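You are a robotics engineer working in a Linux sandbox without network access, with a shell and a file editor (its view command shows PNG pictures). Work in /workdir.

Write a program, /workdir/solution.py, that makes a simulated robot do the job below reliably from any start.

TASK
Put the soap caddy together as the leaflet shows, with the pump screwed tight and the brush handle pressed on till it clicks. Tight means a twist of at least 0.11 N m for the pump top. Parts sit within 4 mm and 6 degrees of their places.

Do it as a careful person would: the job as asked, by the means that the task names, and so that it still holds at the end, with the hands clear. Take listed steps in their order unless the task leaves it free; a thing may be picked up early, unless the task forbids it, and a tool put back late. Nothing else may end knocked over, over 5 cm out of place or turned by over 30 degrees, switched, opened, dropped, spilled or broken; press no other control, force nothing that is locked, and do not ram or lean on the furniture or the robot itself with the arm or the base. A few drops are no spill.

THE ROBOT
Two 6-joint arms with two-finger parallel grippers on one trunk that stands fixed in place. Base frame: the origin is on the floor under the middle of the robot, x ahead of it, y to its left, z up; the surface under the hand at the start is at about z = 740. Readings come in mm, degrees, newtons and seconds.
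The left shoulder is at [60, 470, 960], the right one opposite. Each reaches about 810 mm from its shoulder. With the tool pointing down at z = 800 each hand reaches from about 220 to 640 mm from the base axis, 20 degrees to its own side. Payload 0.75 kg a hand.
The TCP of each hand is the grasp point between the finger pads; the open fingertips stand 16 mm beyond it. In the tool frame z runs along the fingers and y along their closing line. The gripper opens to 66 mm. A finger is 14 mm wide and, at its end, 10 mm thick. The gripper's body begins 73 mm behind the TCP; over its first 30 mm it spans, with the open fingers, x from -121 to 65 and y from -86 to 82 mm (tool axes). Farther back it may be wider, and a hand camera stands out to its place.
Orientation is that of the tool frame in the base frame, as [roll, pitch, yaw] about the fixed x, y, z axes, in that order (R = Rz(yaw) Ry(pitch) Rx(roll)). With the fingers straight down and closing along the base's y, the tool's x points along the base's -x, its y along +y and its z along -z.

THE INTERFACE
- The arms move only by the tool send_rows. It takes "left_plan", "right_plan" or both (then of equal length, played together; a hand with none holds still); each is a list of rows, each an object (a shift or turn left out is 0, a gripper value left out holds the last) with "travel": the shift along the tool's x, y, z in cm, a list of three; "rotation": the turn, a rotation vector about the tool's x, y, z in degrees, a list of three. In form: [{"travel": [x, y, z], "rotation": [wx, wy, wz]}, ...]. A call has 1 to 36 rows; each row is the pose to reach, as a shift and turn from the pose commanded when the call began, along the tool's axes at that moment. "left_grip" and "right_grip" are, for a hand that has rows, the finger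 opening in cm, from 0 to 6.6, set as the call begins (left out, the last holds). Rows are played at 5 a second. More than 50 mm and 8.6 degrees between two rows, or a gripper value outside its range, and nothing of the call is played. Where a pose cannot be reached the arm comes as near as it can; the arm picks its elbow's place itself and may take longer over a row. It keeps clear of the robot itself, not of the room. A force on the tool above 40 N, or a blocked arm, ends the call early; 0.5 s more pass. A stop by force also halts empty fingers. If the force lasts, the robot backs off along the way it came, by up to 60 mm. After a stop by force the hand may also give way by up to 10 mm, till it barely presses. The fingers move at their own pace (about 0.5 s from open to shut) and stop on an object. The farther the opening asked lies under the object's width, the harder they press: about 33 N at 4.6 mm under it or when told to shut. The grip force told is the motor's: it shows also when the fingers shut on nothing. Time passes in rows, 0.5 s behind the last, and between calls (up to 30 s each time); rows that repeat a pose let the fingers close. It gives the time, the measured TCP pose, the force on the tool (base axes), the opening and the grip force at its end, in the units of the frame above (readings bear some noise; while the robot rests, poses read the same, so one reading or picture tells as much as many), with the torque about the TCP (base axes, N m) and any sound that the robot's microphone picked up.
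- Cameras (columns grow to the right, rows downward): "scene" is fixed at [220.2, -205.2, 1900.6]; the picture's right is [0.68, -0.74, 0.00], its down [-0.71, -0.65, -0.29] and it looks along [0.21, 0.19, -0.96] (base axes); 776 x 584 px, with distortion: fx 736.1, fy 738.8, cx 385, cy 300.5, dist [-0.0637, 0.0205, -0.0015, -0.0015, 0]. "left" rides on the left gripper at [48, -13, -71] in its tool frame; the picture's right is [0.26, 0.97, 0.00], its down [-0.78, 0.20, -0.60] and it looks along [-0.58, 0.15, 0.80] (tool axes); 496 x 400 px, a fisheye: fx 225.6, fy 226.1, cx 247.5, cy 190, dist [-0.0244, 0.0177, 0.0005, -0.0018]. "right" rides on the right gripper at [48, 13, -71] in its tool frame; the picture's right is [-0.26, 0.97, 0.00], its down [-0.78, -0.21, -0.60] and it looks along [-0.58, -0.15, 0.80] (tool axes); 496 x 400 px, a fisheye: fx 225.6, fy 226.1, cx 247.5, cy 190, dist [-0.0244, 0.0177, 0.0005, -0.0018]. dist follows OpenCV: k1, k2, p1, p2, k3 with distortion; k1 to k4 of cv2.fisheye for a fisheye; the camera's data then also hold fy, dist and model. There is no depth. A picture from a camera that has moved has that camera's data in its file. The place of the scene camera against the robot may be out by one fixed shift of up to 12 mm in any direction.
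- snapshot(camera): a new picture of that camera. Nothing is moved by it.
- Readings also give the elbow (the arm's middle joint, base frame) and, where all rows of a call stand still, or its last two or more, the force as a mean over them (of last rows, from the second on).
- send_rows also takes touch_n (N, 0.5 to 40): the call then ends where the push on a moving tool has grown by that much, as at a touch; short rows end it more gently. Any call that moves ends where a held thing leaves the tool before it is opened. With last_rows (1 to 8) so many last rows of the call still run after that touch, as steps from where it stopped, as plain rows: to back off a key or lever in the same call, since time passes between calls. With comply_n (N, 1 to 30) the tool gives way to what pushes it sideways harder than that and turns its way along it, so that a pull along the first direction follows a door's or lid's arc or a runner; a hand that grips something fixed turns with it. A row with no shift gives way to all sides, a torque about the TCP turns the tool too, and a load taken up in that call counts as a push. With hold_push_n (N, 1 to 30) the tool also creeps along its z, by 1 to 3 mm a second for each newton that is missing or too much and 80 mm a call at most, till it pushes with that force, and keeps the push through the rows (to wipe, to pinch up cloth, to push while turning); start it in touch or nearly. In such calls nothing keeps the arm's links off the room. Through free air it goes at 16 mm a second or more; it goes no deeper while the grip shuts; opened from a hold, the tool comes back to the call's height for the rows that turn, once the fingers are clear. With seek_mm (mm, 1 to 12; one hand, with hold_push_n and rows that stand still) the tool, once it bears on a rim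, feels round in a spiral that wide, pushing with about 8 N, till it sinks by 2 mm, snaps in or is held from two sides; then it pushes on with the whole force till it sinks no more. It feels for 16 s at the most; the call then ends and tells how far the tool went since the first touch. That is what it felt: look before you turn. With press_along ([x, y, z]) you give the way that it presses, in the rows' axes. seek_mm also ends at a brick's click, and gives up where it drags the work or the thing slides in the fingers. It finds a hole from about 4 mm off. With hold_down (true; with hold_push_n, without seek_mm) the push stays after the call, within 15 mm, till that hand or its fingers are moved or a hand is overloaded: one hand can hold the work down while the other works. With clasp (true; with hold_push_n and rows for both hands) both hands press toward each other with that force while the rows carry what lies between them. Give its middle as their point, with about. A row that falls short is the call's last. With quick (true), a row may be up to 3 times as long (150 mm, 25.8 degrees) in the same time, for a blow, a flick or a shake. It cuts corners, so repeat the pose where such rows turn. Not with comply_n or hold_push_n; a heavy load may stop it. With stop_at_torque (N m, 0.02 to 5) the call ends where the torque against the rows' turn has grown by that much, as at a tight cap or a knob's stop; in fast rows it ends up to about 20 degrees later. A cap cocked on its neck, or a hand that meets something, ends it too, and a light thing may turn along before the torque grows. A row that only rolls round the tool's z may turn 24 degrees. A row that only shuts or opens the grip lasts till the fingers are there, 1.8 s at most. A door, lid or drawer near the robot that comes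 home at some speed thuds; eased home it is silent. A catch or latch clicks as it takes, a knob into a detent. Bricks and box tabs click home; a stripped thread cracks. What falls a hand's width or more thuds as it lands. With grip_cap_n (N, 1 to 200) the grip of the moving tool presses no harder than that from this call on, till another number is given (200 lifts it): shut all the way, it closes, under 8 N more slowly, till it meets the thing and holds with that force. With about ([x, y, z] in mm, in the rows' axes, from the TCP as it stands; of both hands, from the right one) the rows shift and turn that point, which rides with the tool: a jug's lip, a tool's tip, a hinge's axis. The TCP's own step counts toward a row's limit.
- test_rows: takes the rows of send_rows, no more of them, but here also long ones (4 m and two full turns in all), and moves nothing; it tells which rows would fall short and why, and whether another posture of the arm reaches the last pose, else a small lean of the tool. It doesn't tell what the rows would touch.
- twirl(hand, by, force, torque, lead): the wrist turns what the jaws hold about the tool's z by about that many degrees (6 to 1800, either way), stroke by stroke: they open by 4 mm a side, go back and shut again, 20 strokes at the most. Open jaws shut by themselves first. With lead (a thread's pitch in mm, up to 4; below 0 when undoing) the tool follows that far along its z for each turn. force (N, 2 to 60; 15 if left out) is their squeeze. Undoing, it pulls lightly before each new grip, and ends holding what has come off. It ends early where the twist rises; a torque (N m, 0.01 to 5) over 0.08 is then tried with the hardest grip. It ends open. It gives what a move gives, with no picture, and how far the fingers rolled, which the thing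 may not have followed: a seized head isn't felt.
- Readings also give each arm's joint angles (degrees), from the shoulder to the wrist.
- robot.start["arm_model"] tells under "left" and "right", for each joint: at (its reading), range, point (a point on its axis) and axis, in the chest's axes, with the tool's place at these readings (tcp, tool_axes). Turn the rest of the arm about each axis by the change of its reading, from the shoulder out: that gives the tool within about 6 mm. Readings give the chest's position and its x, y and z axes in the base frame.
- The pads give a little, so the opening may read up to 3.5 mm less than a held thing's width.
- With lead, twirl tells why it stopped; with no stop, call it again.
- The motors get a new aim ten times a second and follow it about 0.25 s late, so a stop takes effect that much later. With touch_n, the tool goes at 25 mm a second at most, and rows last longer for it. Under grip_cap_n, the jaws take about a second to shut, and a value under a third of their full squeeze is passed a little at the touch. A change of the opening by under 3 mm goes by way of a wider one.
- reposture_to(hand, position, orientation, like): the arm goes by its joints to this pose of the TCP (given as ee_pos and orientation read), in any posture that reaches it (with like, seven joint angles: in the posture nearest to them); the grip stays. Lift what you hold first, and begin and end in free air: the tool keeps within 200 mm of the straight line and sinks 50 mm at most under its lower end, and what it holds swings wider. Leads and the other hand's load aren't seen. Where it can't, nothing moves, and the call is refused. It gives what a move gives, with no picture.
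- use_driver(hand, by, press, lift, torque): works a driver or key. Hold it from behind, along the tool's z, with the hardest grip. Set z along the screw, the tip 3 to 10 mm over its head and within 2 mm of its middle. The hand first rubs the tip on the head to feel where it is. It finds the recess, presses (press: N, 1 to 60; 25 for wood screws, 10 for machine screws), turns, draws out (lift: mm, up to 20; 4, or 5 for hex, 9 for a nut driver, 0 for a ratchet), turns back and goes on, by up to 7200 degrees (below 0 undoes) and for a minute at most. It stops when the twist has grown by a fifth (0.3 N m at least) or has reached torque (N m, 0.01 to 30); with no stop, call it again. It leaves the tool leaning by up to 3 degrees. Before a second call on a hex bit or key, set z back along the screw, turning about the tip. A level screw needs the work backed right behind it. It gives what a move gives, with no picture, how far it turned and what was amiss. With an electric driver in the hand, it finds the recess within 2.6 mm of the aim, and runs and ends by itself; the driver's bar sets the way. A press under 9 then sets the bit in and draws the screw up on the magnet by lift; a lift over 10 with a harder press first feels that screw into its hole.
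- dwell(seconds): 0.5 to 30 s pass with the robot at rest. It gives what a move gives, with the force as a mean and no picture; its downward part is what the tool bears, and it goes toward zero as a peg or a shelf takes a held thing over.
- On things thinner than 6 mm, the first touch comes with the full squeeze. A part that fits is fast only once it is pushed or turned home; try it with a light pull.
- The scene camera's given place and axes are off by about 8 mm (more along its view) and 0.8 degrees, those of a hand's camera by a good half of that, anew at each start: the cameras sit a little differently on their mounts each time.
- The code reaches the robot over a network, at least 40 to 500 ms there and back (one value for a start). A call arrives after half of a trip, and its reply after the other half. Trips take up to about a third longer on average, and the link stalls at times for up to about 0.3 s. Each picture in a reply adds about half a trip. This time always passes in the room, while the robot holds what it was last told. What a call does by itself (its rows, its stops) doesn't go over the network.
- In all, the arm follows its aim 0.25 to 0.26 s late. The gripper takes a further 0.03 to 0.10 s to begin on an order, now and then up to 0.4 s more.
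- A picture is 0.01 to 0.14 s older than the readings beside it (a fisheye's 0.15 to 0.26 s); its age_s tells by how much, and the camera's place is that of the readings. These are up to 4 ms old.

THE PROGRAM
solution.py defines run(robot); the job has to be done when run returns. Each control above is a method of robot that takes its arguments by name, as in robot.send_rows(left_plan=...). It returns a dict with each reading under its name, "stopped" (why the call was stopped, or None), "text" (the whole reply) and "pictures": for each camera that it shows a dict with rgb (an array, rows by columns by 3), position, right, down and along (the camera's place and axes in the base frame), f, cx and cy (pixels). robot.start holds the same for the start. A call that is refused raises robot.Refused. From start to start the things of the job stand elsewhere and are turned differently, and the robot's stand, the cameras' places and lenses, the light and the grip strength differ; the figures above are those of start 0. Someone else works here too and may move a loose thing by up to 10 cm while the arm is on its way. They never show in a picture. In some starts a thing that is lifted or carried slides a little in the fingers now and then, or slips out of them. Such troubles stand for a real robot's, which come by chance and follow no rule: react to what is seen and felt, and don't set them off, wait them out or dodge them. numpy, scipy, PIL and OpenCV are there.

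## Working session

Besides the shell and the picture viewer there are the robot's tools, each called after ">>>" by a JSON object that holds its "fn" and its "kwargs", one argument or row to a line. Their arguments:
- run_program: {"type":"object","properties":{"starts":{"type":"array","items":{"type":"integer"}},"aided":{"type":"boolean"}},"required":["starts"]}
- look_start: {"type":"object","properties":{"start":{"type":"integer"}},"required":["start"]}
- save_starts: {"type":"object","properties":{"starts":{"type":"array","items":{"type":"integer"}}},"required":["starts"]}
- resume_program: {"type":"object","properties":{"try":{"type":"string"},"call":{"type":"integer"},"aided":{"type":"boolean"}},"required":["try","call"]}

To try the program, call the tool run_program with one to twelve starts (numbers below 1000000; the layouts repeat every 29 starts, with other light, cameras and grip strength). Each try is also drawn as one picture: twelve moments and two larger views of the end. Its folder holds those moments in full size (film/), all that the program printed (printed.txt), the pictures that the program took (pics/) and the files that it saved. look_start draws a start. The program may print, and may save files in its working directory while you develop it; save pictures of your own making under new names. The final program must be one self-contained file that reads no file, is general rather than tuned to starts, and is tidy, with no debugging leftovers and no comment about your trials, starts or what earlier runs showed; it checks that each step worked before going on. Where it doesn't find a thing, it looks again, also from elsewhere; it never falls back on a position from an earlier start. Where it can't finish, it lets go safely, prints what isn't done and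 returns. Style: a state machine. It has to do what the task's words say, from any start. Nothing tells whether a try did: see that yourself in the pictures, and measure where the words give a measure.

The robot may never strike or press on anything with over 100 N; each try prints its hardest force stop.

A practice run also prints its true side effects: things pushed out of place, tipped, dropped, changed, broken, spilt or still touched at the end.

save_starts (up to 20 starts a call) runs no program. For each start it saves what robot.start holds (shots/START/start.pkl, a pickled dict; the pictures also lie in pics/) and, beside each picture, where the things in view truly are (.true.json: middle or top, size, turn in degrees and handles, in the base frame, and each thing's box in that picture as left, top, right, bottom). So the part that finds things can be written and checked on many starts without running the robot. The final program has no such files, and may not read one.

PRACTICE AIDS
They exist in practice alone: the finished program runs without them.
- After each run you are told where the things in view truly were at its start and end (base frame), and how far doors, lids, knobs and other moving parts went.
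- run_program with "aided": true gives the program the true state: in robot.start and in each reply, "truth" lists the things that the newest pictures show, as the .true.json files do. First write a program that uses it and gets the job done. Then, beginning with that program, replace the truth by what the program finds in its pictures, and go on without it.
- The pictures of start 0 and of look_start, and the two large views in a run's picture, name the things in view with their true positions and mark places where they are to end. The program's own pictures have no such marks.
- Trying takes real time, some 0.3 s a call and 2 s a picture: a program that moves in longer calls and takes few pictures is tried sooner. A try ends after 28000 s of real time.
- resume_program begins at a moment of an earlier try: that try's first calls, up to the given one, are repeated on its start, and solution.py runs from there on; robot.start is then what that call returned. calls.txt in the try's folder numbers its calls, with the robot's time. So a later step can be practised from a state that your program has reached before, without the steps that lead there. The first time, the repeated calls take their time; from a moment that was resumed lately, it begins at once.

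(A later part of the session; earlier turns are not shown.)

```bash
cd /workdir; cat src/d_view.py
```

```text
from c_hand import *
# ---------------------------------------------------------------- pictures

# hue, its spread, then the ranges of saturation and of brightness against the mat's
COLOURS = {BAMBOO: (38, 9, 0.25, 1.1, 0.08, 9), GREEN: (115, 34, 0.17, 1.1, 0.08, 9), BROWN: (28, 8, 0.42, 1.1, 0.15, 1.7),
           ORANGE: (21, 7.5, 0.48, 1.1, 0.08, 9), RED: (5, 8, 0.35, 1.1, 0.08, 9), WOOD: (32, 8, 0.3, 0.9, 0.08, 9),
           BRISTLE: (42, 14, 0.2, 0.8, 0.2, 9)}
MAT = np.array([112.0, 121.0, 127.0])


def ramp(v, edge, width):
    return np.clip(0.5 + (v - edge) / width, 0, 1)


def likeness(raw, gain):
    """How well each pixel suits each material, from 0 to 1; gain balances the picture on the mat's colour."""
    rgb = raw * gain.astype(np.float32)
    glare, blank = ramp(raw.max(2), 240, 24), ramp(raw.min(2), 232, 24)
    hue, saturation, value = cv2.split(cv2.cvtColor(rgb, cv2.COLOR_RGB2HSV))
    value = value / MAT.max()
    warmth = np.log((rgb[..., 0] + 8) / (rgb[..., 2] + 8))
    like = {m: ramp(-np.abs(wrapped(hue - h)), -1.4 * dh - 10 * glare, dh) * ramp(saturation, s0 * (1 - 0.4 * glare), 0.12) * ramp(-saturation, -s1, 0.12)
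            * ramp(value, v0, 0.15) * ramp(-value, -v1, 0.4) for m, (h, dh, s0, s1, v0, v1) in COLOURS.items()}
    pale = ramp(-saturation, -0.3, 0.12)
    shaded = ramp(warmth, 0.1, 0.08) * ramp(-saturation, -0.42, 0.1) * ramp(-np.abs(hue - 40), -16, 10) * ramp(value, 0.38, 0.15) * ramp(-value, -1, 0.3)
    like[CREAM] = np.maximum(pale * np.maximum(ramp(warmth, 0.04, 0.1) * ramp(value, 0.8, 0.4), blank), shaded)
    like[WHITE] = np.maximum(pale * np.maximum(ramp(warmth, 0.0, 0.1) * ramp(value, 1.1, 0.3), blank), shaded)
    like[STEEL] = pale * np.maximum(ramp(warmth, -0.03, 0.08) * ramp(value, 0.35, 0.3), np.maximum(ramp(value, 1.45, 0.3), blank))
    like[BLACK] = like[ROBOT] = ramp(-value, -0.62, 0.25) * ramp(-saturation * np.maximum(value, 0.3), -0.14, 0.08)
    like[GROUND] = 0 * value
    return np.stack([like[m] for m in range(len(like))], -1).astype(np.float32)


def sampled(image, uv):
    uv = uv.astype(np.float32)
    return cv2.remap(image, uv[..., 0], uv[..., 1], cv2.INTER_LINEAR, borderMode=cv2.BORDER_REPLICATE)


def in_sight(cam, P, margin=4):
    """Pixels of points in the camera's frame, and which of them the picture covers."""
    uv = project(cam, P)
    height, width = cam["rgb"].shape[:2]
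    seen = (P[..., 2] > 0.3 * norm(P)) & (uv > margin).all(-1) & (uv < [width - 1 - margin, height - 1 - margin]).all(-1)
    if cam["model"] == "fisheye":
        seen &= norm(uv - [cam["cx"], cam["cy"]]) < width / 2 - 2 - margin
    return uv, seen


def cast_all(things, eye, rays):
    """How far rays from eye go among things (pairs of shape and pose), and the material that they meet."""
    far, what = np.full(len(rays), np.inf), np.zeros(len(rays), int)
    for shape, M in things:
        v = apply(M, shape.middle) - eye
        k = np.flatnonzero((v @ v - np.maximum(rays @ v, 0) ** 2 < shape.radius**2))
        if len(k):
            f, w = shape.cast(apply(inv(M), eye), rays[k] @ M[:3, :3])
            nearer = f < far[k]
            far[k[nearer]], what[k[nearer]] = f[nearer], w[nearer]
    return far, what


class Edges:
    """The visible edge points of a shape in a picture, each with the picture's edges nearby that might be it."""

    def __init__(self, view, shape, M, things, reach):
        """M is the shape's pose and things are all that can hide it, in the camera's frame."""
        points, stretches, smooth = shape.samples(inv(M)[:3, 3])
        lever, P, along = points - shape.middle, apply(M, points), stretches @ M[:3, :3].T
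        uv, seen = in_sight(view.cam, P)
        seen[seen] = cast_all(things, np.zeros(3), unit(P[seen]))[0] > norm(P[seen]) - 1.5
        lever, P, along, uv, smooth = lever[seen], P[seen], along[seen], uv[seen], smooth[seen]
        rate = np.stack([project(view.cam, P + 0.01 * e) - uv for e in I3], -1) / 0.01
        tangent = np.einsum("nij,nj->ni", rate, along)
        normal = unit(tangent)[:, ::-1] * [-1, 1]
        across = np.einsum("ni,nij->nj", normal, rate)
        pixel = across / norm(across)[:, None] ** 2
        sides = [cast_all(things, np.zeros(3), unit(P + u * 1.5 * pixel)) for u in SIDES]
        keep = (norm(tangent) > 0.5) & ~(smooth & (sides[0][1] == sides[1][1]))
        for far, what in sides:
            keep &= (far > norm(P) - 12) | ((what != ROBOT) & (far > norm(P) - 40))
        push = (across @ M[:3, :3])[keep]
        self.rates = np.c_[push, np.radians(np.cross(lever[keep], push))]
        self.uv, self.normal = uv[keep], normal[keep]
        self.length = np.minimum(norm(tangent[keep]), 12.0)
        self.noise, self.leeway = np.hypot(0.3, 0.12 * norm(push)), np.hypot(0.75, 0.5 * norm(push))
        self.telling = self.length * np.where(sides[0][1] == sides[1][1], 0.3, 1.0)[keep]
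        self.count = len(self.uv)
        if self.count:
            self._find(view, [what[keep] for _, what in sides], reach)

    def _find(self, view, materials, reach):
        d = np.arange(-2 * int(reach) - 6, 2 * int(reach) + 7) / 2
        line = self.uv[:, None] + d[None, :, None] * self.normal[:, None]
        side = (self.normal[:, ::-1] * [-1, 1])[:, None]
        strip = sum(sampled(view.rgb, line + o * side) for o in (-1, 0, 1)) / 3
        step = norm(strip[:, 2:] - strip[:, :-2]) / (strip[:, 1:-1].max(2) + 50)
        before, here, after = step[:, 2:-4], step[:, 3:-3], step[:, 4:-2]
        offset = d[4:-4] + 0.25 * (before - after) / np.minimum(before - 2 * here + after, -1e-6)
        score = ((here > before) & (here >= after)) * here**2 / (here**2 + 0.055**2)
        col, row = np.moveaxis(np.clip(np.rint(line).astype(int), 0, np.array(view.rgb.shape[1::-1]) - 1), -1, 0)
        a, b = (m[:, None] for m in materials)
        low, high = (row[:, :-8], col[:, :-8]), (row[:, 8:], col[:, 8:])
        suits_a = np.where(a == GROUND, 1 - 0.6 * view.like[(*low, b)], view.like[(*low, a)])
        suits_b = np.where(b == GROUND, 1 - 0.6 * view.like[(*high, a)], view.like[(*high, b)])
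        score = score * np.where(a == b, 0.1 + 0.7 * np.maximum(suits_a, suits_b), (0.2 + 0.8 * suits_a) * (0.2 + 0.8 * suits_b))
        best = np.argsort(-score, axis=1)[:, :5]
        self.score = np.take_along_axis(score, best, 1)
        self.offset = np.where(self.score > 0, np.take_along_axis(offset, best, 1), 99)

    def support(self, moves, blur):
        """For each move of the shape (six numbers), how well each candidate edge is met."""
        miss = self.offset - (moves @ self.rates.T)[..., None]
        return self.score * np.exp(-0.5 * (miss / np.hypot(blur, self.noise)[:, None]) ** 2)

    def share(self, move):
        """How much of the edges is met after a move, with leeway for the model's own errors."""
        miss = (self.offset - (self.rates @ move)[:, None]) / self.leeway[:, None]
        return np.minimum((self.score * np.exp(-0.5 * miss**2)).max(1) / 0.25, 1) @ self.telling / self.telling.sum()

    def worth(self, moves, blur):
        return np.log(1 + self.support(moves, blur).max(-1) / 0.15) @ self.length / 12

    def settle(self, moves, mean, spread, blurs, trust):
        """Slides each move onto the edges under a prior; gives the moves and the information in the edges."""
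        prior = np.linalg.inv(spread)
        for blur in blurs:
            met = self.support(moves, blur)
            sharp = met**2
            aim = (sharp * self.offset).sum(-1) / (sharp.sum(-1) + 1e-12)
            weight = met.max(-1) / (met.max(-1) + 0.15) * self.length * trust / (self.noise**2 + 0.25 * blur**2)
            information = np.einsum("kn,ni,nj->kij", weight, self.rates, self.rates)
            moves = np.linalg.solve(information + prior, ((weight * aim) @ self.rates + prior @ mean)[..., None])[..., 0]
        return moves, information


class View:
    """One picture with its colours balanced on the mat."""

    def __init__(self, camera, cam, eye, arms, gain):
        self.camera, self.cam, self.eye, self.arms = camera, cam, eye, arms
        ground = np.stack(np.meshgrid(np.arange(270.0, 620, 6), np.arange(-290.0, 300, 6), [TABLE]), -1).reshape(-1, 3)
        uv, seen = in_sight(cam, apply(inv(eye), ground))
        rgb = cam["rgb"][uv[seen, 1].astype(int), uv[seen, 0].astype(int)] + 1.0
        tint = rgb / rgb.mean(1, keepdims=True) * gain / gain.mean() - MAT / MAT.mean()
        mat = (norm(tint) < 0.1) & (rgb.mean(1) > 55) & (rgb.mean(1) < 200)
        if mat.sum() > 200:
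            cool = tint[:, 0] - tint[:, 2]
            mat &= cool < np.percentile(cool[mat], 25) + 0.06
            gain = MAT / np.median(rgb[mat], axis=0)
        self.gain = gain
        self.rgb = cam["rgb"].astype(np.float32)
        self.like = likeness(cv2.GaussianBlur(self.rgb, (0, 0), 0.6), gain)

    def discount(self, earlier, things):
        """Rules out the pixels that look as they did in an earlier picture of a fixed camera, but for where things lay then."""
        now, then = (cv2.GaussianBlur(view.rgb * view.gain.astype(np.float32), (0, 0), 1) for view in (self, earlier))
        same = ramp(-norm(now - then) / (then.max(2) + 30), -0.12, 0.08)
        covered = np.zeros(same.shape, np.uint8)
        for shape, M in things:
            cv2.fillConvexPoly(covered, cv2.convexHull(project(self.cam, apply(inv(self.eye) @ M, shape.corners)).astype(np.int32)), 1)
        self.like *= (1 - same * (1 - cv2.dilate(covered, np.ones((9, 9)))))[..., None]

    def evidence(self, points, materials, things):
        """How much the picture speaks for (1) or against (-1) each of a part's materials at each point, and which points it shows."""
        P = apply(inv(self.eye), points)
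        uv, seen = in_sight(self.cam, P, 1)
        col, row = np.rint(uv[seen]).astype(int).T
        first, which = np.unique(row // 2 * 1000 + col // 2, return_index=True, return_inverse=True)[1:]
        far, what = (a[which] for a in cast_all(things + self.arms, self.eye[:3, 3], unit(points[seen][first] - self.eye[:3, 3])))
        like = self.like[..., materials][row, col]
        taken = self.like[row, col, what] * (what != ROBOT)
        votes = np.zeros((len(points), len(materials)), np.float32)
        votes[seen] = np.maximum(like, 0.7 * like.max(1, keepdims=True)) * (2 - taken[:, None]) - 1
        seen[seen] = far > norm(P[seen]) - 2
        return votes * seen[:, None], seen

    def outline_match(self, shape, poses, shifts, things):
        """For each pose of a shape and each shift of it, how well its edges lie on the picture's."""
        smooth = cv2.GaussianBlur(self.rgb, (0, 0), 0.8)
        gx, gy = (np.gradient(smooth, axis=k) / (smooth.max(2, keepdims=True) + 50) for k in (1, 0))
        tensor = np.dstack([(gx * gx - gy * gy).sum(2), 2 * (gx * gy).sum(2)]) / ((gx * gx + gy * gy).sum(2, keepdims=True) + 0.025**2)
        tensor, back, scores = cv2.GaussianBlur(tensor, (0, 0), 2), inv(self.eye), []
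        things = [(thing, back @ M) for thing, M in things + self.arms]
        w = np.stack(np.meshgrid(*2 * [np.arange(-60, 61) / 50]), -1).reshape(-1, 2)
        depth = cast_all(things, np.zeros(3), np.c_[unit(w) * np.sin(norm(w))[:, None], np.cos(norm(w))])[0].reshape(121, 121)
        for M in poses:
            M = back @ M
            points, stretches, _ = shape.samples(inv(M)[:3, 3])
            P, along = apply(M, points), stretches @ M[:3, :3].T
            keep = cast_all([(shape, M)], np.zeros(3), unit(P))[0] > norm(P) - 1.5
            P, along = P[keep], along[keep]
            tangent = (project(self.cam, P + 0.01 * along) - project(self.cam, P)) / 0.01
            tx, ty = unit(tangent).T
            P = (P + (shifts @ back[:3, :3].T)[:, None]).astype(np.float32)
            uv, seen = in_sight(self.cam, P)
            w = unit(P[..., :2]) * np.arccos(np.clip(unit(P)[..., 2:], 0.37, 1))
            seen &= depth[tuple(np.rint(60 + 50 * w[..., ::-1]).astype(int).transpose(2, 0, 1))] > norm(P) - 3
            length = np.minimum(norm(tangent), 12.0) * seen
            met = (sampled(tensor, uv) * np.c_[ty * ty - tx * tx, -2 * tx * ty]).sum(2)
            scores.append((met * length).sum(1) / np.sqrt(length.sum(1) + 100))
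        return np.array(scores)

    def search(self, eye, group, blockers, poses, radius, cell=2.0):
        """Slides each of the poses over the table within radius, matching the colours of the group's silhouette.

        The group is a list of shapes with their poses against its first. Gives (score, pose) for each pose.
        """
        main = group[0][0]
        centre = apply(poses[0], main.middle)
        half = int((main.radius * 1.25 + 22) / cell)
        span = np.arange(-half - int(radius / cell), half + int(radius / cell) + 1) * cell
        plane = centre + np.stack(np.meshgrid(span, span, [0.0]), -1)[:, :, 0]
        uv, seen = in_sight(self.cam, apply(inv(eye), plane), 1)
        rays = plane[::3, ::3] - eye[:3, 3]
        far, other = (a.reshape(rays.shape[:2]) for a in cast_all(blockers, eye[:3, 3], unit(rays).reshape(-1, 3)))
        free, other = (a.repeat(3, 0).repeat(3, 1)[:len(span), :len(span)] for a in (far > norm(rays), other))
        like = np.dstack([sampled(self.like[..., m], uv) for m in range(ROBOT + 1)])
        taken = np.take_along_axis(like, other[..., None], 2)[..., 0] * (other != ROBOT)
        materials = {s[0] for shape, _ in group for s in shape.solids}
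        evidence = {m: (2 * like[..., m] * (1 - taken) - 1) * (seen & free) for m in materials}
        found = []
        for M in poses:
            labels = np.zeros((2 * half + 1, 2 * half + 1), np.uint8)
            solids = [(s[0], apply(M @ place, s[1]) - eye[:3, 3]) for shape, place in group for s in shape.solids]
            for material, v in sorted(solids, key=lambda s: -norm(s[1]).max()):
                flat = eye[:2, 3] + v[:, :2] * (centre[2] - eye[2, 3]) / np.minimum(v[:, 2:], -20) - centre[:2]
                cv2.fillConvexPoly(labels, cv2.convexHull(np.rint((flat / cell + half) * 16).astype(np.int32)), material, shift=4)
            score, total = 0, 1e-6
            for m in materials:
                inside = (labels == m).astype(np.float32)
                band = cv2.dilate(inside, np.ones((9, 9))) * (labels == 0)
                weight = np.sqrt(inside.sum())
                template = weight * (inside / (inside.sum() + 1) - band / (band.sum() + 1))
                score, total = score + cv2.matchTemplate(evidence[m], template, cv2.TM_CCORR), total + 2 * weight
            _, best, _, at = cv2.minMaxLoc(score / total)
            found.append((best, shifted(M, [*((np.array(at) - len(score) // 2) * cell), 0])))
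        return sorted(found, key=lambda f: -f[0])
```

```bash
cd /workdir; sed -n 1,250p src/e_world.py
```

```text
from d_view import *
# ---------------------------------------------------------------- the estimate of the world

MOUNT = {"left": pose((48.0, -12.7, -70.0), from_vector((-31.15, -23.96, 72.45))),
         "right": pose((48.0, 12.8, -70.5), from_vector((-25.68, -33.37, 100.82)))}
JOINT_ERROR = np.array([1.5, 1.0, 1.2, 3.0, 2.0, 3.0])
JOINT_PLAY = np.array([0.2, 0.2, 0.25, 0.35, 0.35, 0.35])
PADS = pose(8 * UP)
PICTURE_ERROR = np.diag([0.08, 0.08, 0.08, 0.05, 0.05, 0.05]) ** 2
SURE_FIT, GOOD_FIT, FAIR_FIT = 0.75, 0.66, 0.58  # shares of a part's edges that the picture bears out

# How each part lies on the table: its poses at yaw 0, the yaws worth trying, and the doubt in its height and lean.
FLAT = (0.2, 0.2)
ANY_YAW, HALF_TURN = range(0, 360, 10), range(0, 180, 10)
RESTS = {"leaflet": ([I4], range(-105, -74, 3), (4.0, 1.5)), "dish": ([I4], ANY_YAW, FLAT), "frame": ([I4], HALF_TURN, FLAT),
         "grid": ([I4], HALF_TURN, FLAT), "stand": ([I4], ANY_YAW, FLAT),
         "bottle": ([I4], [0], FLAT), "handle": ([I4], [0], FLAT), "head": ([I4], [0], FLAT),
         "rail": ([pose((0, 0, 4.0), rot_x(-87.9))], ANY_YAW, (0.7, 0.7)),
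         "pump": ([pose((0, 0, 26.0), rot_y(98) @ rot_z(a)) for a in (-13, 193)], ANY_YAW, (5.0, 12.0))}
PARTITIONS = ("partition 1", "partition 2")
RESTS.update(dict.fromkeys(PARTITIONS, ([pose((0, 0, 2.5), rot_y(90 * u)) for u in SIDES], HALF_TURN, FLAT)))
REVERSIBLE = ("grid", "frame", *PARTITIONS)
PLACED = (*REVERSIBLE, "bottle", "pump", "head", "handle", "rail")


def resting(name, rest, xy, yaw):
    """The pose of a part that lies on the table in this way with its middle over xy."""
    M = pose((0, 0, TABLE), rot_z(yaw)) @ rest
    return shifted(M, [*(xy - apply(M, SHAPES[name].middle)[:2]), 0])


def upright(name, M):
    """The same pose, but the right way up if the part is alike at both ends."""
    middle = SHAPES[name].middle
    return M @ pose(middle, rot_x(180)) @ pose(-middle) if M[2, 2] < 0 and name in REVERSIBLE else M


def unlike(name, A, B):
    """How far the surface of a part at one pose strays from that at another."""
    return SHAPES[name].distances(apply(inv(B) @ A, SHAPES[name].skin[:, :3])).max()


def distinct(name, poses, count):
    """The first so many of a part's poses that differ from each other."""
    found = []
    for M in poses:
        if len(found) < count and all(unlike(name, M, N) > 6 for N in found):
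            found.append(M)
    return found


def spun(M, point, angles):
    """Pose M turned about the vertical through a point, by each of the angles."""
    return [pose(point, rot_z(a)) @ shifted(M, -point) for a in angles]


def camera_pose(cam):
    return pose(cam["position"], Rotation.from_matrix(np.column_stack([cam[k] for k in ("right", "down", "along")])).as_matrix())


class World:
    """A Kalman filter over the errors of both arms, of the cameras' mounts and of the parts' poses.

    Each part's pose is kept against its holder: the table (None), a hand or another part.
    """

    def __init__(self, scene):
        keys = ["scene"] + [(hand, k) for hand in HANDS for k in ("joints", "play", "mount")] + list(SHAPES)
        self.block = {key: np.arange(6 * i, 6 * i + 6) for i, key in enumerate(keys)}
        self.x, self.P = np.zeros(6 * len(keys)), np.zeros((6 * len(keys), 6 * len(keys)))
        self.scene = camera_pose(scene)
        self.base, self.holder, self.q, self.opening, self.lost = {}, {}, {}, {}, []
        self.forget("scene", [8, 8, 12, 0.7, 0.7, 0.7])
        for hand in HANDS:
            self.forget((hand, "joints"), JOINT_ERROR)
            self.forget((hand, "play"), JOINT_PLAY)
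            self.forget((hand, "mount"), [3.8, 3.0, 4.5, 0.3, 0.25, 0.3])
        self.gain = {camera: np.ones(3) for camera in ("scene", *HANDS)}
        self.random = np.random.default_rng(0)

    # -- bookkeeping

    def forget(self, key, sigma):
        k = self.block[key]
        self.x[k], self.P[k], self.P[:, k] = 0, 0, 0
        self.loosen(key, sigma)

    def loosen(self, key, sigma):
        """Adds doubt. A part turns about its middle or, in a hand, about the pads."""
        J = np.diag(np.array(sigma, float))
        if self.holder.get(key) in HANDS:
            J[:3, 3:] = np.radians(np.cross(J[3:, 3:], apply(inv(PADS) @ self.base[key], SHAPES[key].middle))).T
        self.P[np.ix_(self.block[key], self.block[key])] += J @ J.T

    def put(self, name, M, holder, sigma):
        """Sets a part's pose (given in the base frame); sigma is its doubt along and about the holder's axes."""
        self.base[name], self.holder[name] = M if holder is None else inv(self.where(holder)) @ M, holder
        self.forget(name, sigma)
        self.lost = [n for n in self.lost if n != name]

    def lose(self, name):
        """Enters a part as lost near where it was last."""
        self.put(name, self.where(name), None, [5] * 6)
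        self.lost.append(name)

    def expect(self, name, M, sigma):
        """Takes in that a part lies at a pose in its holder's frame, within sigma."""
        k, middle, now = self.block[name], SHAPES[name].middle, inv(self.where(self.holder[name])) @ self.where(name)
        gain = self.P[:, k] @ np.linalg.inv(self.P[np.ix_(k, k)] + np.diag(sigma) ** 2)
        self.x = self.x + gain @ np.r_[apply(M, middle) - apply(now, middle), to_vector(M[:3, :3] @ now[:3, :3].T)]
        self.P = self.P - gain @ self.P[k]

    def saved(self):
        return [v.copy() for v in (self.x, self.P, self.base, self.holder, self.lost)]

    def restore(self, saved):
        self.x, self.P, self.base, self.holder, self.lost = (v.copy() for v in saved)

    def swap(self, a, b):
        """Exchanges the names of two like parts."""
        order = np.arange(len(self.x))
        order[self.block[a]], order[self.block[b]] = self.block[b], self.block[a]
        self.x, self.P = self.x[order], self.P[np.ix_(order, order)]
        for table in (self.base, self.holder):
            table[a], table[b] = table[b], table[a]

    def read(self, hand, q, opening):
        """Takes an arm's readings; the play in its joints is known the less the farther they have moved."""
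        if hand in self.q:
            moved = np.abs(q - self.q[hand])
            keep = np.exp(-(moved + 0.2 * moved.max()) / 40)
            k = self.block[hand, "play"]
            self.x[k] *= keep
            self.P[k] *= keep[:, None]
            self.P[:, k] *= keep
            self.loosen((hand, "play"), JOINT_PLAY * np.sqrt(1 - keep**2))
        self.q[hand], self.opening[hand] = q, opening

    def joint_error(self, hand, x=None):
        x = self.x if x is None else x
        return x[self.block[hand, "joints"]] + x[self.block[hand, "play"]]

    def joints(self, hand, x=None):
        """An arm's true joint angles."""
        return self.q[hand] + self.joint_error(hand, x)

    def where(self, name, x=None):
        """The pose of a part or of a hand's tool."""
        x = self.x if x is None else x
        if name in HANDS:
            return forward(name, self.joints(name, x))
        d, M, middle = x[self.block[name]], self.base[name], SHAPES[name].middle
        R = from_vector(d[3:]) @ M[:3, :3]
        M = pose(apply(M, middle) + d[:3] - R @ middle, R)
        return M if self.holder[name] is None else self.where(self.holder[name], x) @ M

    def mount(self, hand, x=None):
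        d = (self.x if x is None else x)[self.block[hand, "mount"]]
        return pose(MOUNT[hand][:3, 3] + d[:3], from_vector(d[3:]) @ MOUNT[hand][:3, :3])

    def eye(self, camera, x=None):
        if camera == "scene":
            return self.scene @ nudge((self.x if x is None else x)[self.block["scene"]])
        return self.where(camera, x) @ self.mount(camera, x)

    def shape(self, name):
        return finger_shape(round(4 * self.opening[name]) / 4) if name in HANDS else SHAPES[name]

    def riders(self, name):
        """All parts that move with this part or hand."""
        direct = [n for n in self.base if self.holder[n] == name]
        return direct + [n for d in direct for n in self.riders(d)]

    def held(self, hand):
        return next(iter(self.riders(hand)), None)

    def root(self, name):
        """The hand, or the part on the table, that carries a part."""
        return self.root(self.holder[name]) if self.holder.get(name) else name

    def known(self):
        """The parts that aren't lost."""
        gone = self.lost + [n for name in self.lost for n in self.riders(name)]
        return [n for n in self.base if n not in gone]

    def parts(self, without=(), x=None):
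        """Shape and pose of the parts."""
        return [(SHAPES[n], self.where(n, x)) for n in self.known() if n not in without]

    def arm(self, hand, x=None):
        return arm_things(hand, self.joints(hand, x), self.opening[hand])

    def scenery(self, camera, without=(), x=None):
        """All that can get into a camera's view."""
        return self.parts(without, x) + self.arms_in_view(camera, x)

    def arms_in_view(self, camera, x=None):
        return [thing for hand in HANDS for thing in self.arm(hand, x)[:1 if hand == camera else 4]]

    def causes(self, name):
        """The blocks of the state that a pose depends on."""
        if name is None:
            return []
        if name in HANDS:
            return [(name, "joints"), (name, "play")]
        return [name] + (self.causes(self.holder[name]) if name != "scene" else [])

    def linearised(self, function, keys, x):
        """A pose that depends on the state, and its rates of change in its own axes."""
        M, H = function(x), np.zeros((6, len(x)))
        back = inv(M)
        for i in np.concatenate([self.block[k] for k in set(keys)]):
            y = x.copy()
            y[i] += 1e-3
            D = (back @ function(y) - I4) / 1e-3
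            H[:, i] = np.r_[D[:3, 3], np.degrees([D[2, 1], D[0, 2], D[1, 0]])]
        return M, H

    def seen_from(self, camera, name, x):
        """The pose of a thing's middle in a camera's frame, linearised."""
        keys = self.causes(name) + self.causes(camera) + ([(camera, "mount")] if camera in HANDS else [])
        middle = pose(self.shape(name).middle)
        return self.linearised(lambda y: inv(self.eye(camera, y)) @ self.where(name, y) @ middle, keys, x)

    def doubt(self, name, point, other):
        """The covariance of a point of one thing, and of its turn, against another thing, in the first one's axes."""
        keys = self.causes(name) + self.causes(other)
        H = self.linearised(lambda y: inv(self.where(other, y)) @ self.where(name, y) @ pose(point), keys, self.x)[1]
        return H @ self.P @ H.T

    # -- looking

    def view(self, camera, cam):
        view = View(camera, cam, self.eye(camera), self.arms_in_view(camera), self.gain[camera])
        self.gain[camera] = view.gain
        return view

    def edges(self, view, name, x, reach):
        back = inv(self.eye(view.camera, x))
        things = [(shape, back @ M) for shape, M in self.scenery(view.camera, x=x)]
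        return Edges(view, self.shape(name), back @ self.where(name, x), things, reach)

    def fit(self, view, name, guess=None):
        """Fits a thing's edges in a picture, from the estimate or from a guess at its pose.

        Gives the share of its edges that were met, their length in pixels, and the state and covariance that follow.
        """
        x = self.x
        M, H = self.seen_from(view.camera, name, x)
        cloud = H @ self.P @ H.T + PICTURE_ERROR
```

```bash
cd /workdir; sed -n 251,470p src/e_world.py
```

```text
        if guess is not None:
            aim = inv(self.eye(view.camera)) @ guess @ pose(self.shape(name).middle)
            share = np.linalg.inv(cloud + np.diag([2.0, 2, 2, 3, 3, 3]) ** 2)
            x, cloud = x + self.P @ H.T @ share @ between(M, aim), cloud - cloud @ share @ cloud
        for turn in range(3):
            M, H = self.seen_from(view.camera, name, x)
            spread, mean = H @ self.P @ H.T + PICTURE_ERROR, H @ (self.x - x)
            moves, blurs, reach = np.zeros((1, 6)), (1.0, 0.7, 0.5, 0.4), 4
            if turn == 0:
                rates = self.edges(view, name, x, 1).rates
                if len(rates) < 8:
                    return 0.0, 0.0, self.x, self.P
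                wide = np.sqrt(np.percentile(np.einsum("ni,ij,nj->n", rates, cloud, rates), 80))
                reach = np.clip(3 * wide, 4, 30)
            edges = self.edges(view, name, x, reach)
            if edges.count < 8:
                return 0.0, 0.0, self.x, self.P
            if turn == 0 and wide > 0.6:
                blur = np.clip(wide / 3, 0.8, 3.5)
                moves = self.random.multivariate_normal(np.zeros(6), 1.3 * cloud, int(np.clip(150 * wide, 100, 1200)), method="eigh")
                moves = np.r_[moves[np.argsort(-edges.worth(moves, blur))[:15]], np.zeros((1, 6))]
                blurs = np.geomspace(blur, 0.5, 7)
            trust = 1 / 12 if turn == 0 else 1 / (12 + edges.length.sum() / 20)
            moves, information = edges.settle(moves, mean, spread, blurs, trust)
            strain = np.einsum("ki,ij,kj->k", moves - mean, np.linalg.inv(spread), moves - mean)
            k = np.argmax(edges.worth(moves, 0.5) - strain / 2)
            x = self.x + self.P @ H.T @ np.linalg.solve(spread, moves[k] - mean)
        information = information[k]
        link = self.P @ H.T
        P = self.P - link @ np.linalg.solve(np.eye(6) + information @ spread, information) @ link.T
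        self.last = (edges, moves[k], strain[k])  # DEV
        return edges.share(moves[k]), edges.length.sum(), x, (P + P.T) / 2

    def find_fingers(self, view):
        """Learns how a hand's camera sits from the dark outline of the fingers. Gives whether they fitted."""
        hand, k = view.camera, self.block[view.camera, "mount"]
        points, along, _ = self.shape(hand).samples(np.zeros(3))
        back = inv(self.mount(hand))
        uv = project(view.cam, apply(back, points))
        normal = unit(project(view.cam, apply(back, points + 0.01 * along)) - uv)[:, ::-1] * [-1, 1]
        normal *= np.sign(points[:, 1:2])
        shifts = np.stack(np.meshgrid(*(np.arange(-n, n + 1.0) for n in (14, 11, 16))), -1).reshape(-1, 3)
        light = cv2.GaussianBlur(np.log(view.rgb.max(2) + 15) - view.like[..., ROBOT], (0, 0), 1)
        uv = project(view.cam, apply(back, points[::2] - shifts[:, None]))
        contrast = np.tanh(sampled(light, uv + 2 * normal[::2]) - sampled(light, uv - 2 * normal[::2])).mean(1)
        before = self.saved()
        self.x[k[:3]] += shifts[contrast.argmax()]
        self.P[k[:3], k[:3]] = 1.2**2
        share, _, self.x, self.P = self.fit(view, hand)
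        if share < 0.8:
            self.restore(before)
        return share >= 0.8

    def refine(self, view, name):
        """Fits a thing where it is expected, and takes the fit over if it is good. Gives the share of its edges that were met."""
        rates = self.edges(view, name, self.x, 1).rates
        if len(rates) < 8:
            return 0.0
        H = self.seen_from(view.camera, name, self.x)[1]
        guess, on_table = None, self.holder[name] is None
        if on_table and np.percentile(np.einsum("ni,ij,nj->n", rates, H @ self.P @ H.T, rates), 80) > 7**2:
            middle = apply(self.where(name), SHAPES[name].middle)
            score, guess = self.search(view, name, spun(self.where(name), middle, (-6, -3, 0, 3, 6)), 60)[0]
            if score < 0.25:
                return 0.0
        if on_table:
            height, lean = RESTS[name][2]
            self.loosen(name, [0.3, 0.3, height / 20, lean / 10, lean / 10, 0.2])
        share, length, x, P = self.fit(view, name, guess)
        self.note = f"{name} {share:.2f}/{self.last[2]:.0f}" if length else ""  # DEV
        if share >= GOOD_FIT and length > 40:
            self.x, self.P = x, P
        return share * (length > 40)

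    def shows(self, view, name):
        """Whether enough of a part should be in a picture to tell if it is there."""
        return self.edges(view, name, self.x, 1).telling.sum() > (60 if view.camera == "scene" else 130)

    def look(self, view, first=()):
        """Refines all parts that show well in a picture, the largest first. Gives how well each of them fitted."""
        size = {n: self.edges(view, n, self.x, 1).length.sum() for n in self.known() if n != "leaflet"}
        order = sorted((n for n in size if size[n] > 150 or n in first), key=lambda n: (n not in first, -size[n]))
        self.notes = []  # DEV
        shares = {}
        for name in order:
            self.note = name + " -"  # DEV
            shares[name] = self.refine(view, name)
            self.notes.append(self.note)  # DEV
        return shares

    def agreement(self, views, name):
        """The share of a part's edges that the pictures bear out, all in all."""
        shares, lengths = np.array([self.fit(view, name)[:2] for view in views]).T
        return shares @ lengths**0.5 / (np.sum(lengths**0.5) + 0.5)

    # -- searching

    def search(self, view, name, poses, radius, cell=2.0):
        """The poses, each moved over the table to where the colours of the part and its riders suit best."""
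        group = [name] + self.riders(name)
        shapes = [(SHAPES[n], inv(self.where(name)) @ self.where(n)) for n in group]
        return view.search(self.eye(view.camera), shapes, self.scenery(view.camera, group), poses, radius, cell)

    def find(self, view, name, spots, radius, least=FAIR_FIT):
        """Searches for a part that rests on the table near one of the spots, and keeps it if it is found."""
        rests, yaws, (height, lean) = RESTS[name]
        before, new = self.saved(), name not in self.base
        sigma = [25, 25, height, lean, lean, 10]
        self.put(name, I4, None, sigma)
        for partition, slot in zip(PARTITIONS, STAND_SLOTS if new and name == "stand" else ()):
            self.put(partition, slot, name, [0.5, 1, 0.2, 0.5, 1.5, 1])
        rough = [self.search(view, name, [resting(name, r, xy, a) for a in yaws], radius, 3.0)[0] for xy in spots for r in rests]
        rough = [M for score, M in sorted(rough, key=lambda f: -f[0])[:4] if score > 0.15]
        trials = []
        for M, flip in itertools.product(rough, (0, 180) if name in ("dish", "stand") else (0,)):
            middle = apply(M, SHAPES[name].middle)
            score, M = self.search(view, name, spun(M, middle, flip + np.arange(-9, 10, 3) if len(yaws) > 1 else [0]), 14)[0]
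            if score > 0.2 and not any(norm(between(M, t[2])) < 5 for t in trials):
                self.put(name, M, None, sigma)
                share, length, x, P = self.fit(view, name, M)
                trials.append((score + share * (length > 30), share, M, x, P))
        self.trials = sorted([t[:2] for t in trials])[::-1]  # DEV
        best = max(trials, key=lambda t: t[0], default=None)
        if best is None or best[0] < 1.08 or best[1] < least:
            self.restore(before)
            return False
        self.base[name], self.x, self.P = best[2:]
        self.loosen(name, [2, 2, height / 2, lean / 1.5, lean / 1.5, 2])
        return True

    def strayed(self, views, name):
        """The likeliest poses of a part that has slid between the fingers, or of the pump that has turned on its bottle."""
        M, holder = self.where(name), self.holder[name]
        plane, angles, reach = M, range(0, 360, 5), 4
        if holder in HANDS:
            plane, angles, reach = self.where(holder) @ PADS @ pose(R=rot_x(90)), spread(42, 3), 36
        poses = [plane @ pose(R=rot_z(a)) @ inv(plane) @ M for a in angles]
        shifts = np.array([plane[:3, :2] @ xy for xy in itertools.product(spread(reach, 2), repeat=2) if np.hypot(*xy) < reach + 1])
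        scores = sum(view.outline_match(SHAPES[name], poses, shifts, self.parts([name] + self.riders(name))) for view in views)
        best = zip(*np.unravel_index(np.argsort(-scores, axis=None)[:300], scores.shape))
        return distinct(name, (shifted(poses[i], shifts[j]) for i, j in best), 4)

    def hunt(self, views, name, low, high, cell):
        """The likeliest poses of a lost part, in any attitude, within a box: where the pictures agree on its colours."""
        skin, others = SHAPES[name].skin, self.parts([name] + self.riders(name))
        materials, kind = np.unique(skin[:, 3].astype(int), return_inverse=True)
        grid = np.stack(np.meshgrid(*(np.arange(a, b, cell) for a, b in zip(low, high)), indexing="ij"), -1)
        votes, seen = zip(*(view.evidence(grid.reshape(-1, 3), materials, others) for view in views))
        field = ((sum(votes) - 0.2) / (sum(seen)[:, None] + 0.5)).astype(np.float32).reshape(*grid.shape[:3], -1)
        field = np.pad(field, [(1, 1)] * 3 + [(0, 0)], constant_values=-1)
        soft = gaussian_filter(np.maximum(field, 0), [4 / cell] * 3 + [0], mode="constant") + 0.1 * field

        def score(field, middles, turns):
            cells = (middles[:, None] + (skin[:, :3] - SHAPES[name].middle) @ turns.transpose(0, 2, 1) - low) / cell + 1.5
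            return field[(*np.moveaxis(np.clip(cells.astype(int), 0, np.array(field.shape[:3]) - 1), -1, 0), kind)].mean(1)

        count, random = 3000, self.random
        level = np.array([1, 1, 1] if name in PLACED else [0, 0, 1])
        weight = np.maximum(soft[1:-1, 1:-1, 1:-1].max(3).ravel(), 0).astype(float) ** 2 + 1e-12
        angles = random.uniform(0, 360, (count, 3))
        angles[::2, :2] = np.round(angles[::2, :2] / 90) * 90
        turns = Rotation.from_euler("xyz", angles * level, degrees=True).as_matrix()
        on_skin = skin[random.integers(len(skin), size=count), :3] - SHAPES[name].middle
        middles = grid.reshape(-1, 3)[random.choice(len(weight), count, p=weight / weight.sum())] - np.einsum("nij,nj->ni", turns, on_skin)
        for step, size in enumerate(np.geomspace(14, 1.0, 9)):
            stage = soft if step < 6 else field
            scores = score(stage, middles, turns)
            keep = np.argsort(-scores)[:max(60, count >> step)]
            middles, turns, scores = middles[keep], turns[keep], scores[keep]
            for _ in range(5 + 5 * step):
                shift, turn = random.normal(0, size, (2, len(keep), 3)) * random.uniform(0, 1, (2, len(keep), 1))
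                turned = Rotation.from_rotvec(turn * level * 1.3 / SHAPES[name].radius).as_matrix() @ turns
                tried = score(stage, middles + shift, turned)
                better = tried > scores
                middles[better], turns[better], scores[better] = (middles + shift)[better], turned[better], tried[better]
        return distinct(name, [upright(name, pose(middles[k], turns[k]) @ pose(-SHAPES[name].middle)) for k in np.argsort(-scores)], 5)

    def adopt(self, views, name, poses, holder, sigma, least):
        """Fits a part in the pictures from each of the poses, and keeps the best if that share of its edges is met."""
        before = self.saved()
        best = least, before
        self.trials = []  # DEV
        for M in poses:
            self.restore(before)
            self.put(name, M, holder, sigma)
            for view in views:
                share, _, x, P = self.fit(view, name)
                if share > 0.45:
                    self.x, self.P = x, P
            share = self.agreement(views, name)
            self.trials.append(round(float(share), 2))  # DEV
            if share > best[0]:
                best = share, self.saved()
        self.restore(best[1])
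        print("   adopt", name, self.trials, between(poses[0], self.where(name)))  # DEV
        return best[1] is not before

    def search_around(self, views, name, M):
        """Searches for a part in any attitude around a pose. Gives whether it was found."""
        middle, reach = apply(M, SHAPES[name].middle)[:2], SHAPES[name].radius + 70
        poses = self.hunt(views, name, np.r_[middle - reach, TABLE], np.r_[middle + reach, TABLE + 175], 4)
        return self.adopt(views, name, [M] + poses, None, [4, 4, 4, 6, 6, 6], 0.68)

    def regain(self, views, name):
        """Searches around for a part that doesn't fit where it was. Gives whether it was found."""
        M, holder, root = self.where(name), self.holder[name], self.root(name)
        if holder in (*HANDS, "bottle"):
            sigma, now = [2, 1.5, 2, 4, 4, 4], self.agreement(views, name)
            found = self.adopt(views[::-1], name, [M], holder, sigma, max(now + 0.05, 0.85)) \
                or self.adopt(views, name, [M] + self.strayed(views, name), holder, sigma, max(now + 0.08, GOOD_FIT)) or now > FAIR_FIT
            if found or holder in HANDS:
                return found
        if holder is None and any(self.find(view, name, [apply(M, SHAPES[name].middle)[:2]], 130, 0.75) for view in views):
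            return True
        if holder and root in self.known() and all(self.refine(view, root) < GOOD_FIT for view in views) and self.regain(views, root):
            M = self.where(name)
        return self.adopt(views, name, [M], holder, [3] * 6, 0.75) or len(views) > 1 and self.search_around(views, name, M) \
            or self.adopt(views, name, [M], holder, [3] * 6, FAIR_FIT)
```

```bash
cd /workdir; sed -n 1,270p src/f_plan.py
```

```text
from e_world import *
# ---------------------------------------------------------------- grips and places

FINGERTIP = np.array([0.0, 0.0, 16.5])
WIDE = 66.0
X, Y = I3[0], I3[1]


class Grip(NamedTuple):
    tool: np.ndarray  # the tool's pose in the part's frame
    width: float
    opening: float  # with which the fingers come and go
    cost: float


def pinches(point, closing, toward, width, depth, leans, cost=0.0, berth=12.0):
    """Grips on a point, depth behind the fingertips: from the given direction, leaning about the closing line."""
    grips = []
    for lean in leans:
        z = from_vector(closing * lean) @ toward
        R = np.column_stack([np.cross(closing, z), closing, z])
        grips.append(Grip(pose(point - R @ (FINGERTIP - depth * UP), R), width, min(WIDE, width + berth), cost))
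    return grips


def round_grips(height, width, depth, leans, cost=0.0, berth=12.0):
    """Grips from all sides on something that is round about the part's z."""
    return [g for a in range(0, 360, 15) for g in pinches(height * UP, rot_z(a) @ Y, -UP, width, depth, leans, cost, berth)]


def plate_grips(point, closing, toward, width, cost):
    """Grips across a plate, with the fingertips level with its back, on which the point lies."""
    return [g for u in SIDES for lean in spread(48, 8)
            for g in pinches(point - toward * (1.2 + 0.06 * abs(lean)), u * closing, toward, width, 0, [lean], cost)]


STEEP, SIDEWAYS = spread(60, 10), [u * a for u in SIDES for a in range(75, 181, 15)]
GRIPS = {
    "grid": [g for x in (0, -8, 8, -14, 14, -35, 35, -60, 60, -85, 85) for g in plate_grips(x * X, Y, -UP, 57.8, abs(x) / 30)]
            + [g for u, v, x in itertools.product(SIDES, SIDES, (-60, -20, 20, 60))
               for g in pinches(np.array([x, 18 * v, 4]), u * UP, -v * Y, 8, 6, spread(45, 15), 1 + abs(x) / 30)],
    "frame": [g for u in SIDES for x in (0, -25, 25, -55, 55, -80, 80) for skew, z, depth in ((0, 42, 12), (-9, 50, 6), (9, 50, 6))
              for g in pinches(np.array([x, 0, z]), u * rot_x(skew) @ Y, rot_x(skew) @ -UP, 57.8, depth, spread(56, 8),
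                               (x / 40) ** 2 + abs(skew) / 4)]
             + [g for u, v, x in itertools.product(SIDES, SIDES, (0, -40, 40, -75, 75))
                for g in pinches(np.array([x, 27 * v, 30]), u * UP, -v * Y, 60, 12, spread(45, 15), 1 + (x / 50) ** 2)],
    "partition 1": [g for u in SIDES for y in (0, -14, 14) for z, cost in ((52, 0), (62, 0.7), (70, 2))
                    for g in pinches(np.array([0, y, z]), u * X, -UP, 5, 8, spread(70, 10), cost + abs(y) / 20, 14)]
                   + [g for u, v, z in itertools.product(SIDES, SIDES, (15, 37, 59))
                      for g in pinches(np.array([0, 17 * v, z]), u * X, -v * Y, 5, 8, spread(45, 15), 1, 14)]
                   + [g for v in SIDES for z in (10, 22, 37, 52, 66) for g in plate_grips(np.array([2.5 * v, 0, z]), Y, v * X, 51, 1 + abs(z - 37) / 30)],
    "bottle": round_grips(73, 48.6, 8, STEEP) + round_grips(103, 21.6, 6, STEEP, 1.0, 16) + round_grips(40, 48.6, 10, SIDEWAYS, 0.5),
    "head": round_grips(36.5, 9.2, 5, spread(25, 5), 0.0, 10) + round_grips(25.5, 47.7, 6, [*spread(60, 15), *SIDEWAYS], 1.0),
    "handle": round_grips(42, 39.6, 12, STEEP) + round_grips(43, 39.6, 7, [*STEEP, *SIDEWAYS], 0.7) + round_grips(9, 27, 7, SIDEWAYS, 1.0),
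    "pump": round_grips(66, 29.5, 10, spread(140, 10)) + round_grips(38, 5, 5, [u * a for u in SIDES for a in range(45, 136, 15)], 1.5),
    "rail": [g for x in (0, -22, 22, -44, 44) for a in range(0, 360, 10) for skew in (0, -20, 20, -35, 35)
             for g in pinches(np.array([x, 0, RAIL_BAR]), rot_x(a) @ Y, rot_x(a) @ -UP, 18, 7, [skew], abs(x) / 40 + abs(skew) / 30)],
}
GRIPS["partition 2"] = GRIPS["partition 1"]


class Place(NamedTuple):
    holder: object  # the part that takes it, or None for a pose in the base frame
    seat: np.ndarray  # its pose there
    gates: tuple = ()  # the heights over the seat at which it meets its guides
    turns: tuple = (0,)  # the turns about its own z that make no difference
    play: float = 0.0  # how far it can shift in its guides
    push: float = 5.0  # the newtons that take it home

    @property
    def entry(self):
        return max(self.gates, default=0)

    def turned(self, angle):
        return self._replace(seat=self.seat @ pose(R=rot_z(angle)))


ROUND, TWO_WAYS = tuple(range(0, 360, 15)), (0, 180)
PLACES = {"grid": Place("dish", pose((0, CELL_Y, DISH_FLOOR)), (17,), TWO_WAYS, 1.3),
          "frame": Place("dish", pose((0, CELL_Y, DISH_FLOOR + 8)), (9,), TWO_WAYS, 1.3),
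          "partition 1": Place("frame", pose((-SLOT_X, 0, 0)), (60,), TWO_WAYS, 0.8),
          "partition 2": Place("frame", pose((SLOT_X, 0, 0)), (60,), TWO_WAYS, 0.8),
          "bottle": Place("frame", pose((-CELL_X, 0, 0)), (74,), ROUND, 2.6),
          "pump": Place("bottle", pose((0, 0, 47.5)), (62.5, 5.5), ROUND, 0.8),
          "head": Place("frame", pose((CELL_X, 0, 0)), (60,), ROUND, 3.0),
          "handle": Place("head", pose((0, 0, 30.1)), (12,), ROUND, 0.3, 25),
          "rail": Place("dish", pose((0, SOCKET_Y, DISH_FLOOR)), (26,), TWO_WAYS, 0.8, 12)}


# ---------------------------------------------------------------- planning

def block(low, high, berth):
    s = Shape(berth)
    s.box(GROUND, low, high, 0)
    s.points = s.done().corners
    return s, I4


FURNITURE = [block((150, -900, 600), (1200, 900, TABLE), 0), block((-300, -700, 600), (178, 700, 835), 10)]
SIDE_BENCH = block((150, 0, TABLE), (1200, 600, TABLE + 90), 0)[0]
PARK = {hand: inverse(hand, pose((300, SHOULDER[hand][1], 980), DOWN)) for hand in HANDS}
STANDOFF, RISE, HOVER = 55.0, 35.0, 14.0


def other(hand):
    return HANDS[hand == "left"]


def clearance(moving, fixed, limit):
    """The least gap between two lists of things, less their berths, and limit at the most."""
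    centres = np.array([apply(M, shape.middle) for shape, M in fixed])
    sizes = np.array([shape.radius + shape.berth for shape, _ in fixed])
    for shape, M in moving:
        for i in np.flatnonzero(norm(centres - apply(M, shape.middle)) < sizes + shape.radius + shape.berth + limit):
            thing, D = fixed[i][0], inv(fixed[i][1]) @ M
            berth = shape.berth + thing.berth
            if (np.abs(apply(D, shape.middle) - thing.middle) < thing.high - thing.middle + shape.radius + berth + limit).all():
                limit = thing.gap(apply(D, shape.points), limit + berth) - berth
                limit = shape.gap(apply(inv(D), thing.points), limit + berth) - berth
    return limit


def strain(q):
    """How ill a posture suits fine work: stretched out, near a joint's end or with a straight wrist. Infinite if it is none."""
    if q is None or (q < JOINT_MIN).any() or (q > JOINT_MAX).any():
        return np.inf
    ends = np.maximum(0, 1 - np.minimum(q - JOINT_MIN, JOINT_MAX - q) / [10, 10, 25, 10, 10, 15])
    return 3 * ends @ ends + 4 * max(0, 1 - abs(q[4]) / 25) ** 2 + (q[3] / 90) ** 2 + 0.3 * (q[5] / 160) ** 2


def sunk(name, grip):
    """How far a part reaches in between the fingers, near enough to be touched by them."""
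    x, y, z = (apply(inv(grip.tool), SHAPES[name].points) - FINGERTIP).T
    return -z[(np.abs(x) < 9 - 0.3 * z) & (np.abs(y) > grip.width / 2 - 8) & (np.abs(y) < grip.opening / 2 + 12)].min(initial=-5)


def backed(M, distance):
    return M @ pose(-distance * UP)


class Planner:
    """Chooses ways and viewpoints that the arms reach and that keep clear of everything."""

    def __init__(self, world):
        self.world = world
        self.area = np.array([[250.0, -330], [600, 330]])

    def loose(self, without=()):
        """The parts that no hand holds."""
        return self.world.parts([*without, *(n for hand in HANDS for n in self.world.riders(hand))])

    def obstacles(self, without=()):
        """Those parts, the furniture, the benches to both sides, and all room where an unseen leaflet might stand."""
        benches = [(SIDE_BENCH, pose((0, y, 0))) for y in (max(self.area[1, 1], 330) + 60, min(self.area[0, 1], -330) - 660)]
        wall = [(SHAPES["leaflet"], pose((self.area[1, 0] + 15, y, TABLE), rot_z(-90))) for y in (-210, 210)]
        return self.loose(without) + FURNITURE + benches + ([] if "leaflet" in self.world.base else wall)

    def load(self, hand):
        """The parts in a hand, with their poses in the tool's frame."""
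        back = inv(self.world.where(hand))
        return [(SHAPES[n], back @ self.world.where(n)) for n in self.world.riders(hand)]

    def moving(self, hand, q, opening=None):
        things = arm_things(hand, q, self.world.opening[hand] if opening is None else opening)
        return things[:3] + [(shape, things[0][1] @ M) for shape, M in self.load(hand)]

    def goal(self, place):
        """The pose of a place; if its holder isn't in its own place yet, the pose that it will have."""
        holder = place.holder
        if holder in PLACES and self.world.holder[holder] != PLACES[holder].holder:
            return self.goal(PLACES[holder]) @ place.seat
        return (I4 if holder is None else self.world.where(holder)) @ place.seat

    def miss(self, name):
        """How a part lies against its place, turned as near as may be: shift and turn."""
        place = PLACES[name]
        D = inv(self.goal(place)) @ self.world.where(name)
        yaw = heading(D[:3, 0])
        return between(I4, D @ pose(R=rot_z(-yaw if place.turns == ROUND else wrapped(yaw, 180) - yaw)))

    def seated(self, name):
        miss = self.miss(name)
        return norm(miss[:2]) < PLACES[name].play + 3 and -12 < miss[2] < 4 and norm(miss[3:]) < 5

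    def settle(self, name):
        """Enters a seated part as resting in its place."""
        world, place, miss = self.world, PLACES[name], self.miss(name)
        M = world.where(name) if place.turns == ROUND else self.goal(place) @ nudge(miss)
        world.put(name, M, place.holder, [1, 1, 1, 1, 1, 3 if place.turns == ROUND else 0.6])
        seat = place.seat @ pose(R=rot_z(heading((inv(self.goal(place)) @ M)[:3, 0]) * (place.turns == ROUND)))
        lean = 0.3 if name in ("grid", "frame", "bottle", "head") else 2
        world.expect(name, seat, [place.play + 0.5, place.play + 0.5, 20 if name == "pump" else 0.3, lean, lean, 20])

    def rise(self, name):
        """How far a part has to go straight up to be clear of the others."""
        M, others = self.world.where(name), self.loose([name] + self.world.riders(name))
        return next((h for h in np.arange(RISE, 120, 10) if clearance([(SHAPES[name], shifted(M, h * UP))], others, 6) >= 6), RISE)

    # -- ways

    def raised(self, hand, q, height):
        """A posture with the tool that much higher, drawn in if it has to be."""
        M = shifted(forward(hand, q), height * UP)
        inward = unit((SHOULDER[hand] - backed(M, HAND)[:3, 3]) * [1, 1, 0])
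        for pull in range(0, 200, 10):
            lifted = inverse(hand, shifted(M, pull * inward), q)
            if lifted is not None and lifted[2] > min(q[2], 30) and (lifted[3:] > JOINT_MIN[3:]).all() and (lifted[3:] < JOINT_MAX[3:]).all():
                return lifted
        return q

    def route(self, hand, end, opening=None):
        """Postures that lead an arm to the posture end, well clear of things; None if there are none."""
        start = self.world.joints(hand)
        fixed = self.obstacles() + self.moving(other(hand), self.world.joints(other(hand))) + self.world.arm(other(hand))[3:]
        load, opening = self.load(hand), self.world.opening[hand] if opening is None else opening

        def gap(q, limit):
            things = arm_things(hand, q, opening)
            return clearance(things[:3] + [(shape, things[0][1] @ M) for shape, M in load], fixed, limit)

        def length(a, b):
            return np.abs(b - a) @ [9, 9, 7, 3, 4, 2.5]

        ends = [(start, gap(start, 20)), (end, gap(end, 20))]
        if ends[1][1] < 0:
            return None

        @functools.lru_cache(maxsize=None)
        def free(a, b, margin):
            a, b, done = np.array(a), np.array(b), 0.0
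            while done < length(a, b):
                q = a + (b - a) * done / length(a, b)
                need = min(margin, *(g - 1.5 + 0.05 * length(q, e) for e, g in ends))
                room = gap(q, need + 45) - need
                if room < 0:
                    return False
                done += max(room, 10)
            return True

        heights = (70, 120, 180) if self.world.lost else (0, 30, 70, 120, 180)
        outs, ins = ([self.raised(hand, q, h) for h in heights] for q in (start, end))
        ways = [[start, a, b, end] for a in outs for b in ins]
        ways += [[start, a, c, b, end] for a in outs for b in ins for c in (self.raised(hand, (a + b) / 2, 90), PARK[hand])]
        ways.sort(key=lambda way: sum(length(a, b) + 40 * (length(a, b) > 1) for a, b in zip(way, way[1:])))
        for margin, way in itertools.product((20, 8), ways):
            if all(free(tuple(a), tuple(b), margin) for a, b in zip(way, way[1:])):
                return [b for a, b in zip(way, way[1:]) if length(a, b) > 1] or [end]
        return None

    # -- viewpoints

    def viewpoint(self, hand, subjects, point, keep_off=(), shun=()):
        """The posture from which a hand's camera tells most about how the subjects (shapes with poses) lie at a point.

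        keep_off are things to come, which it leaves room for and looks past; shun are postures not to take again.
        """
        world = self.world
        fixed = self.obstacles()
        sight = unit(np.array([-0.36, 0, 0.93]))
        options = []
        for azimuth, slope, distance, roll in itertools.product(range(0, 360, 30), (20, 35, 55), (160, 210, 270, 340), range(0, 360, 90)):
            R = rot_z(azimuth) @ rot_y(90 + slope) @ rot_z(roll) @ aligning(sight, UP)
            M = pose(point - R @ (distance * sight + world.mount(hand)[:3, 3]), R)
            q = inverse(hand, M)
            if strain(q) < 4 and all(np.abs(q - s).max() > 25 for s in shun):
                options.append((q, M))
        hiding = self.loose() + list(keep_off[:3]) + list(subjects)
        scored = []
        for q, M in options:
            eye = M @ world.mount(hand)
```

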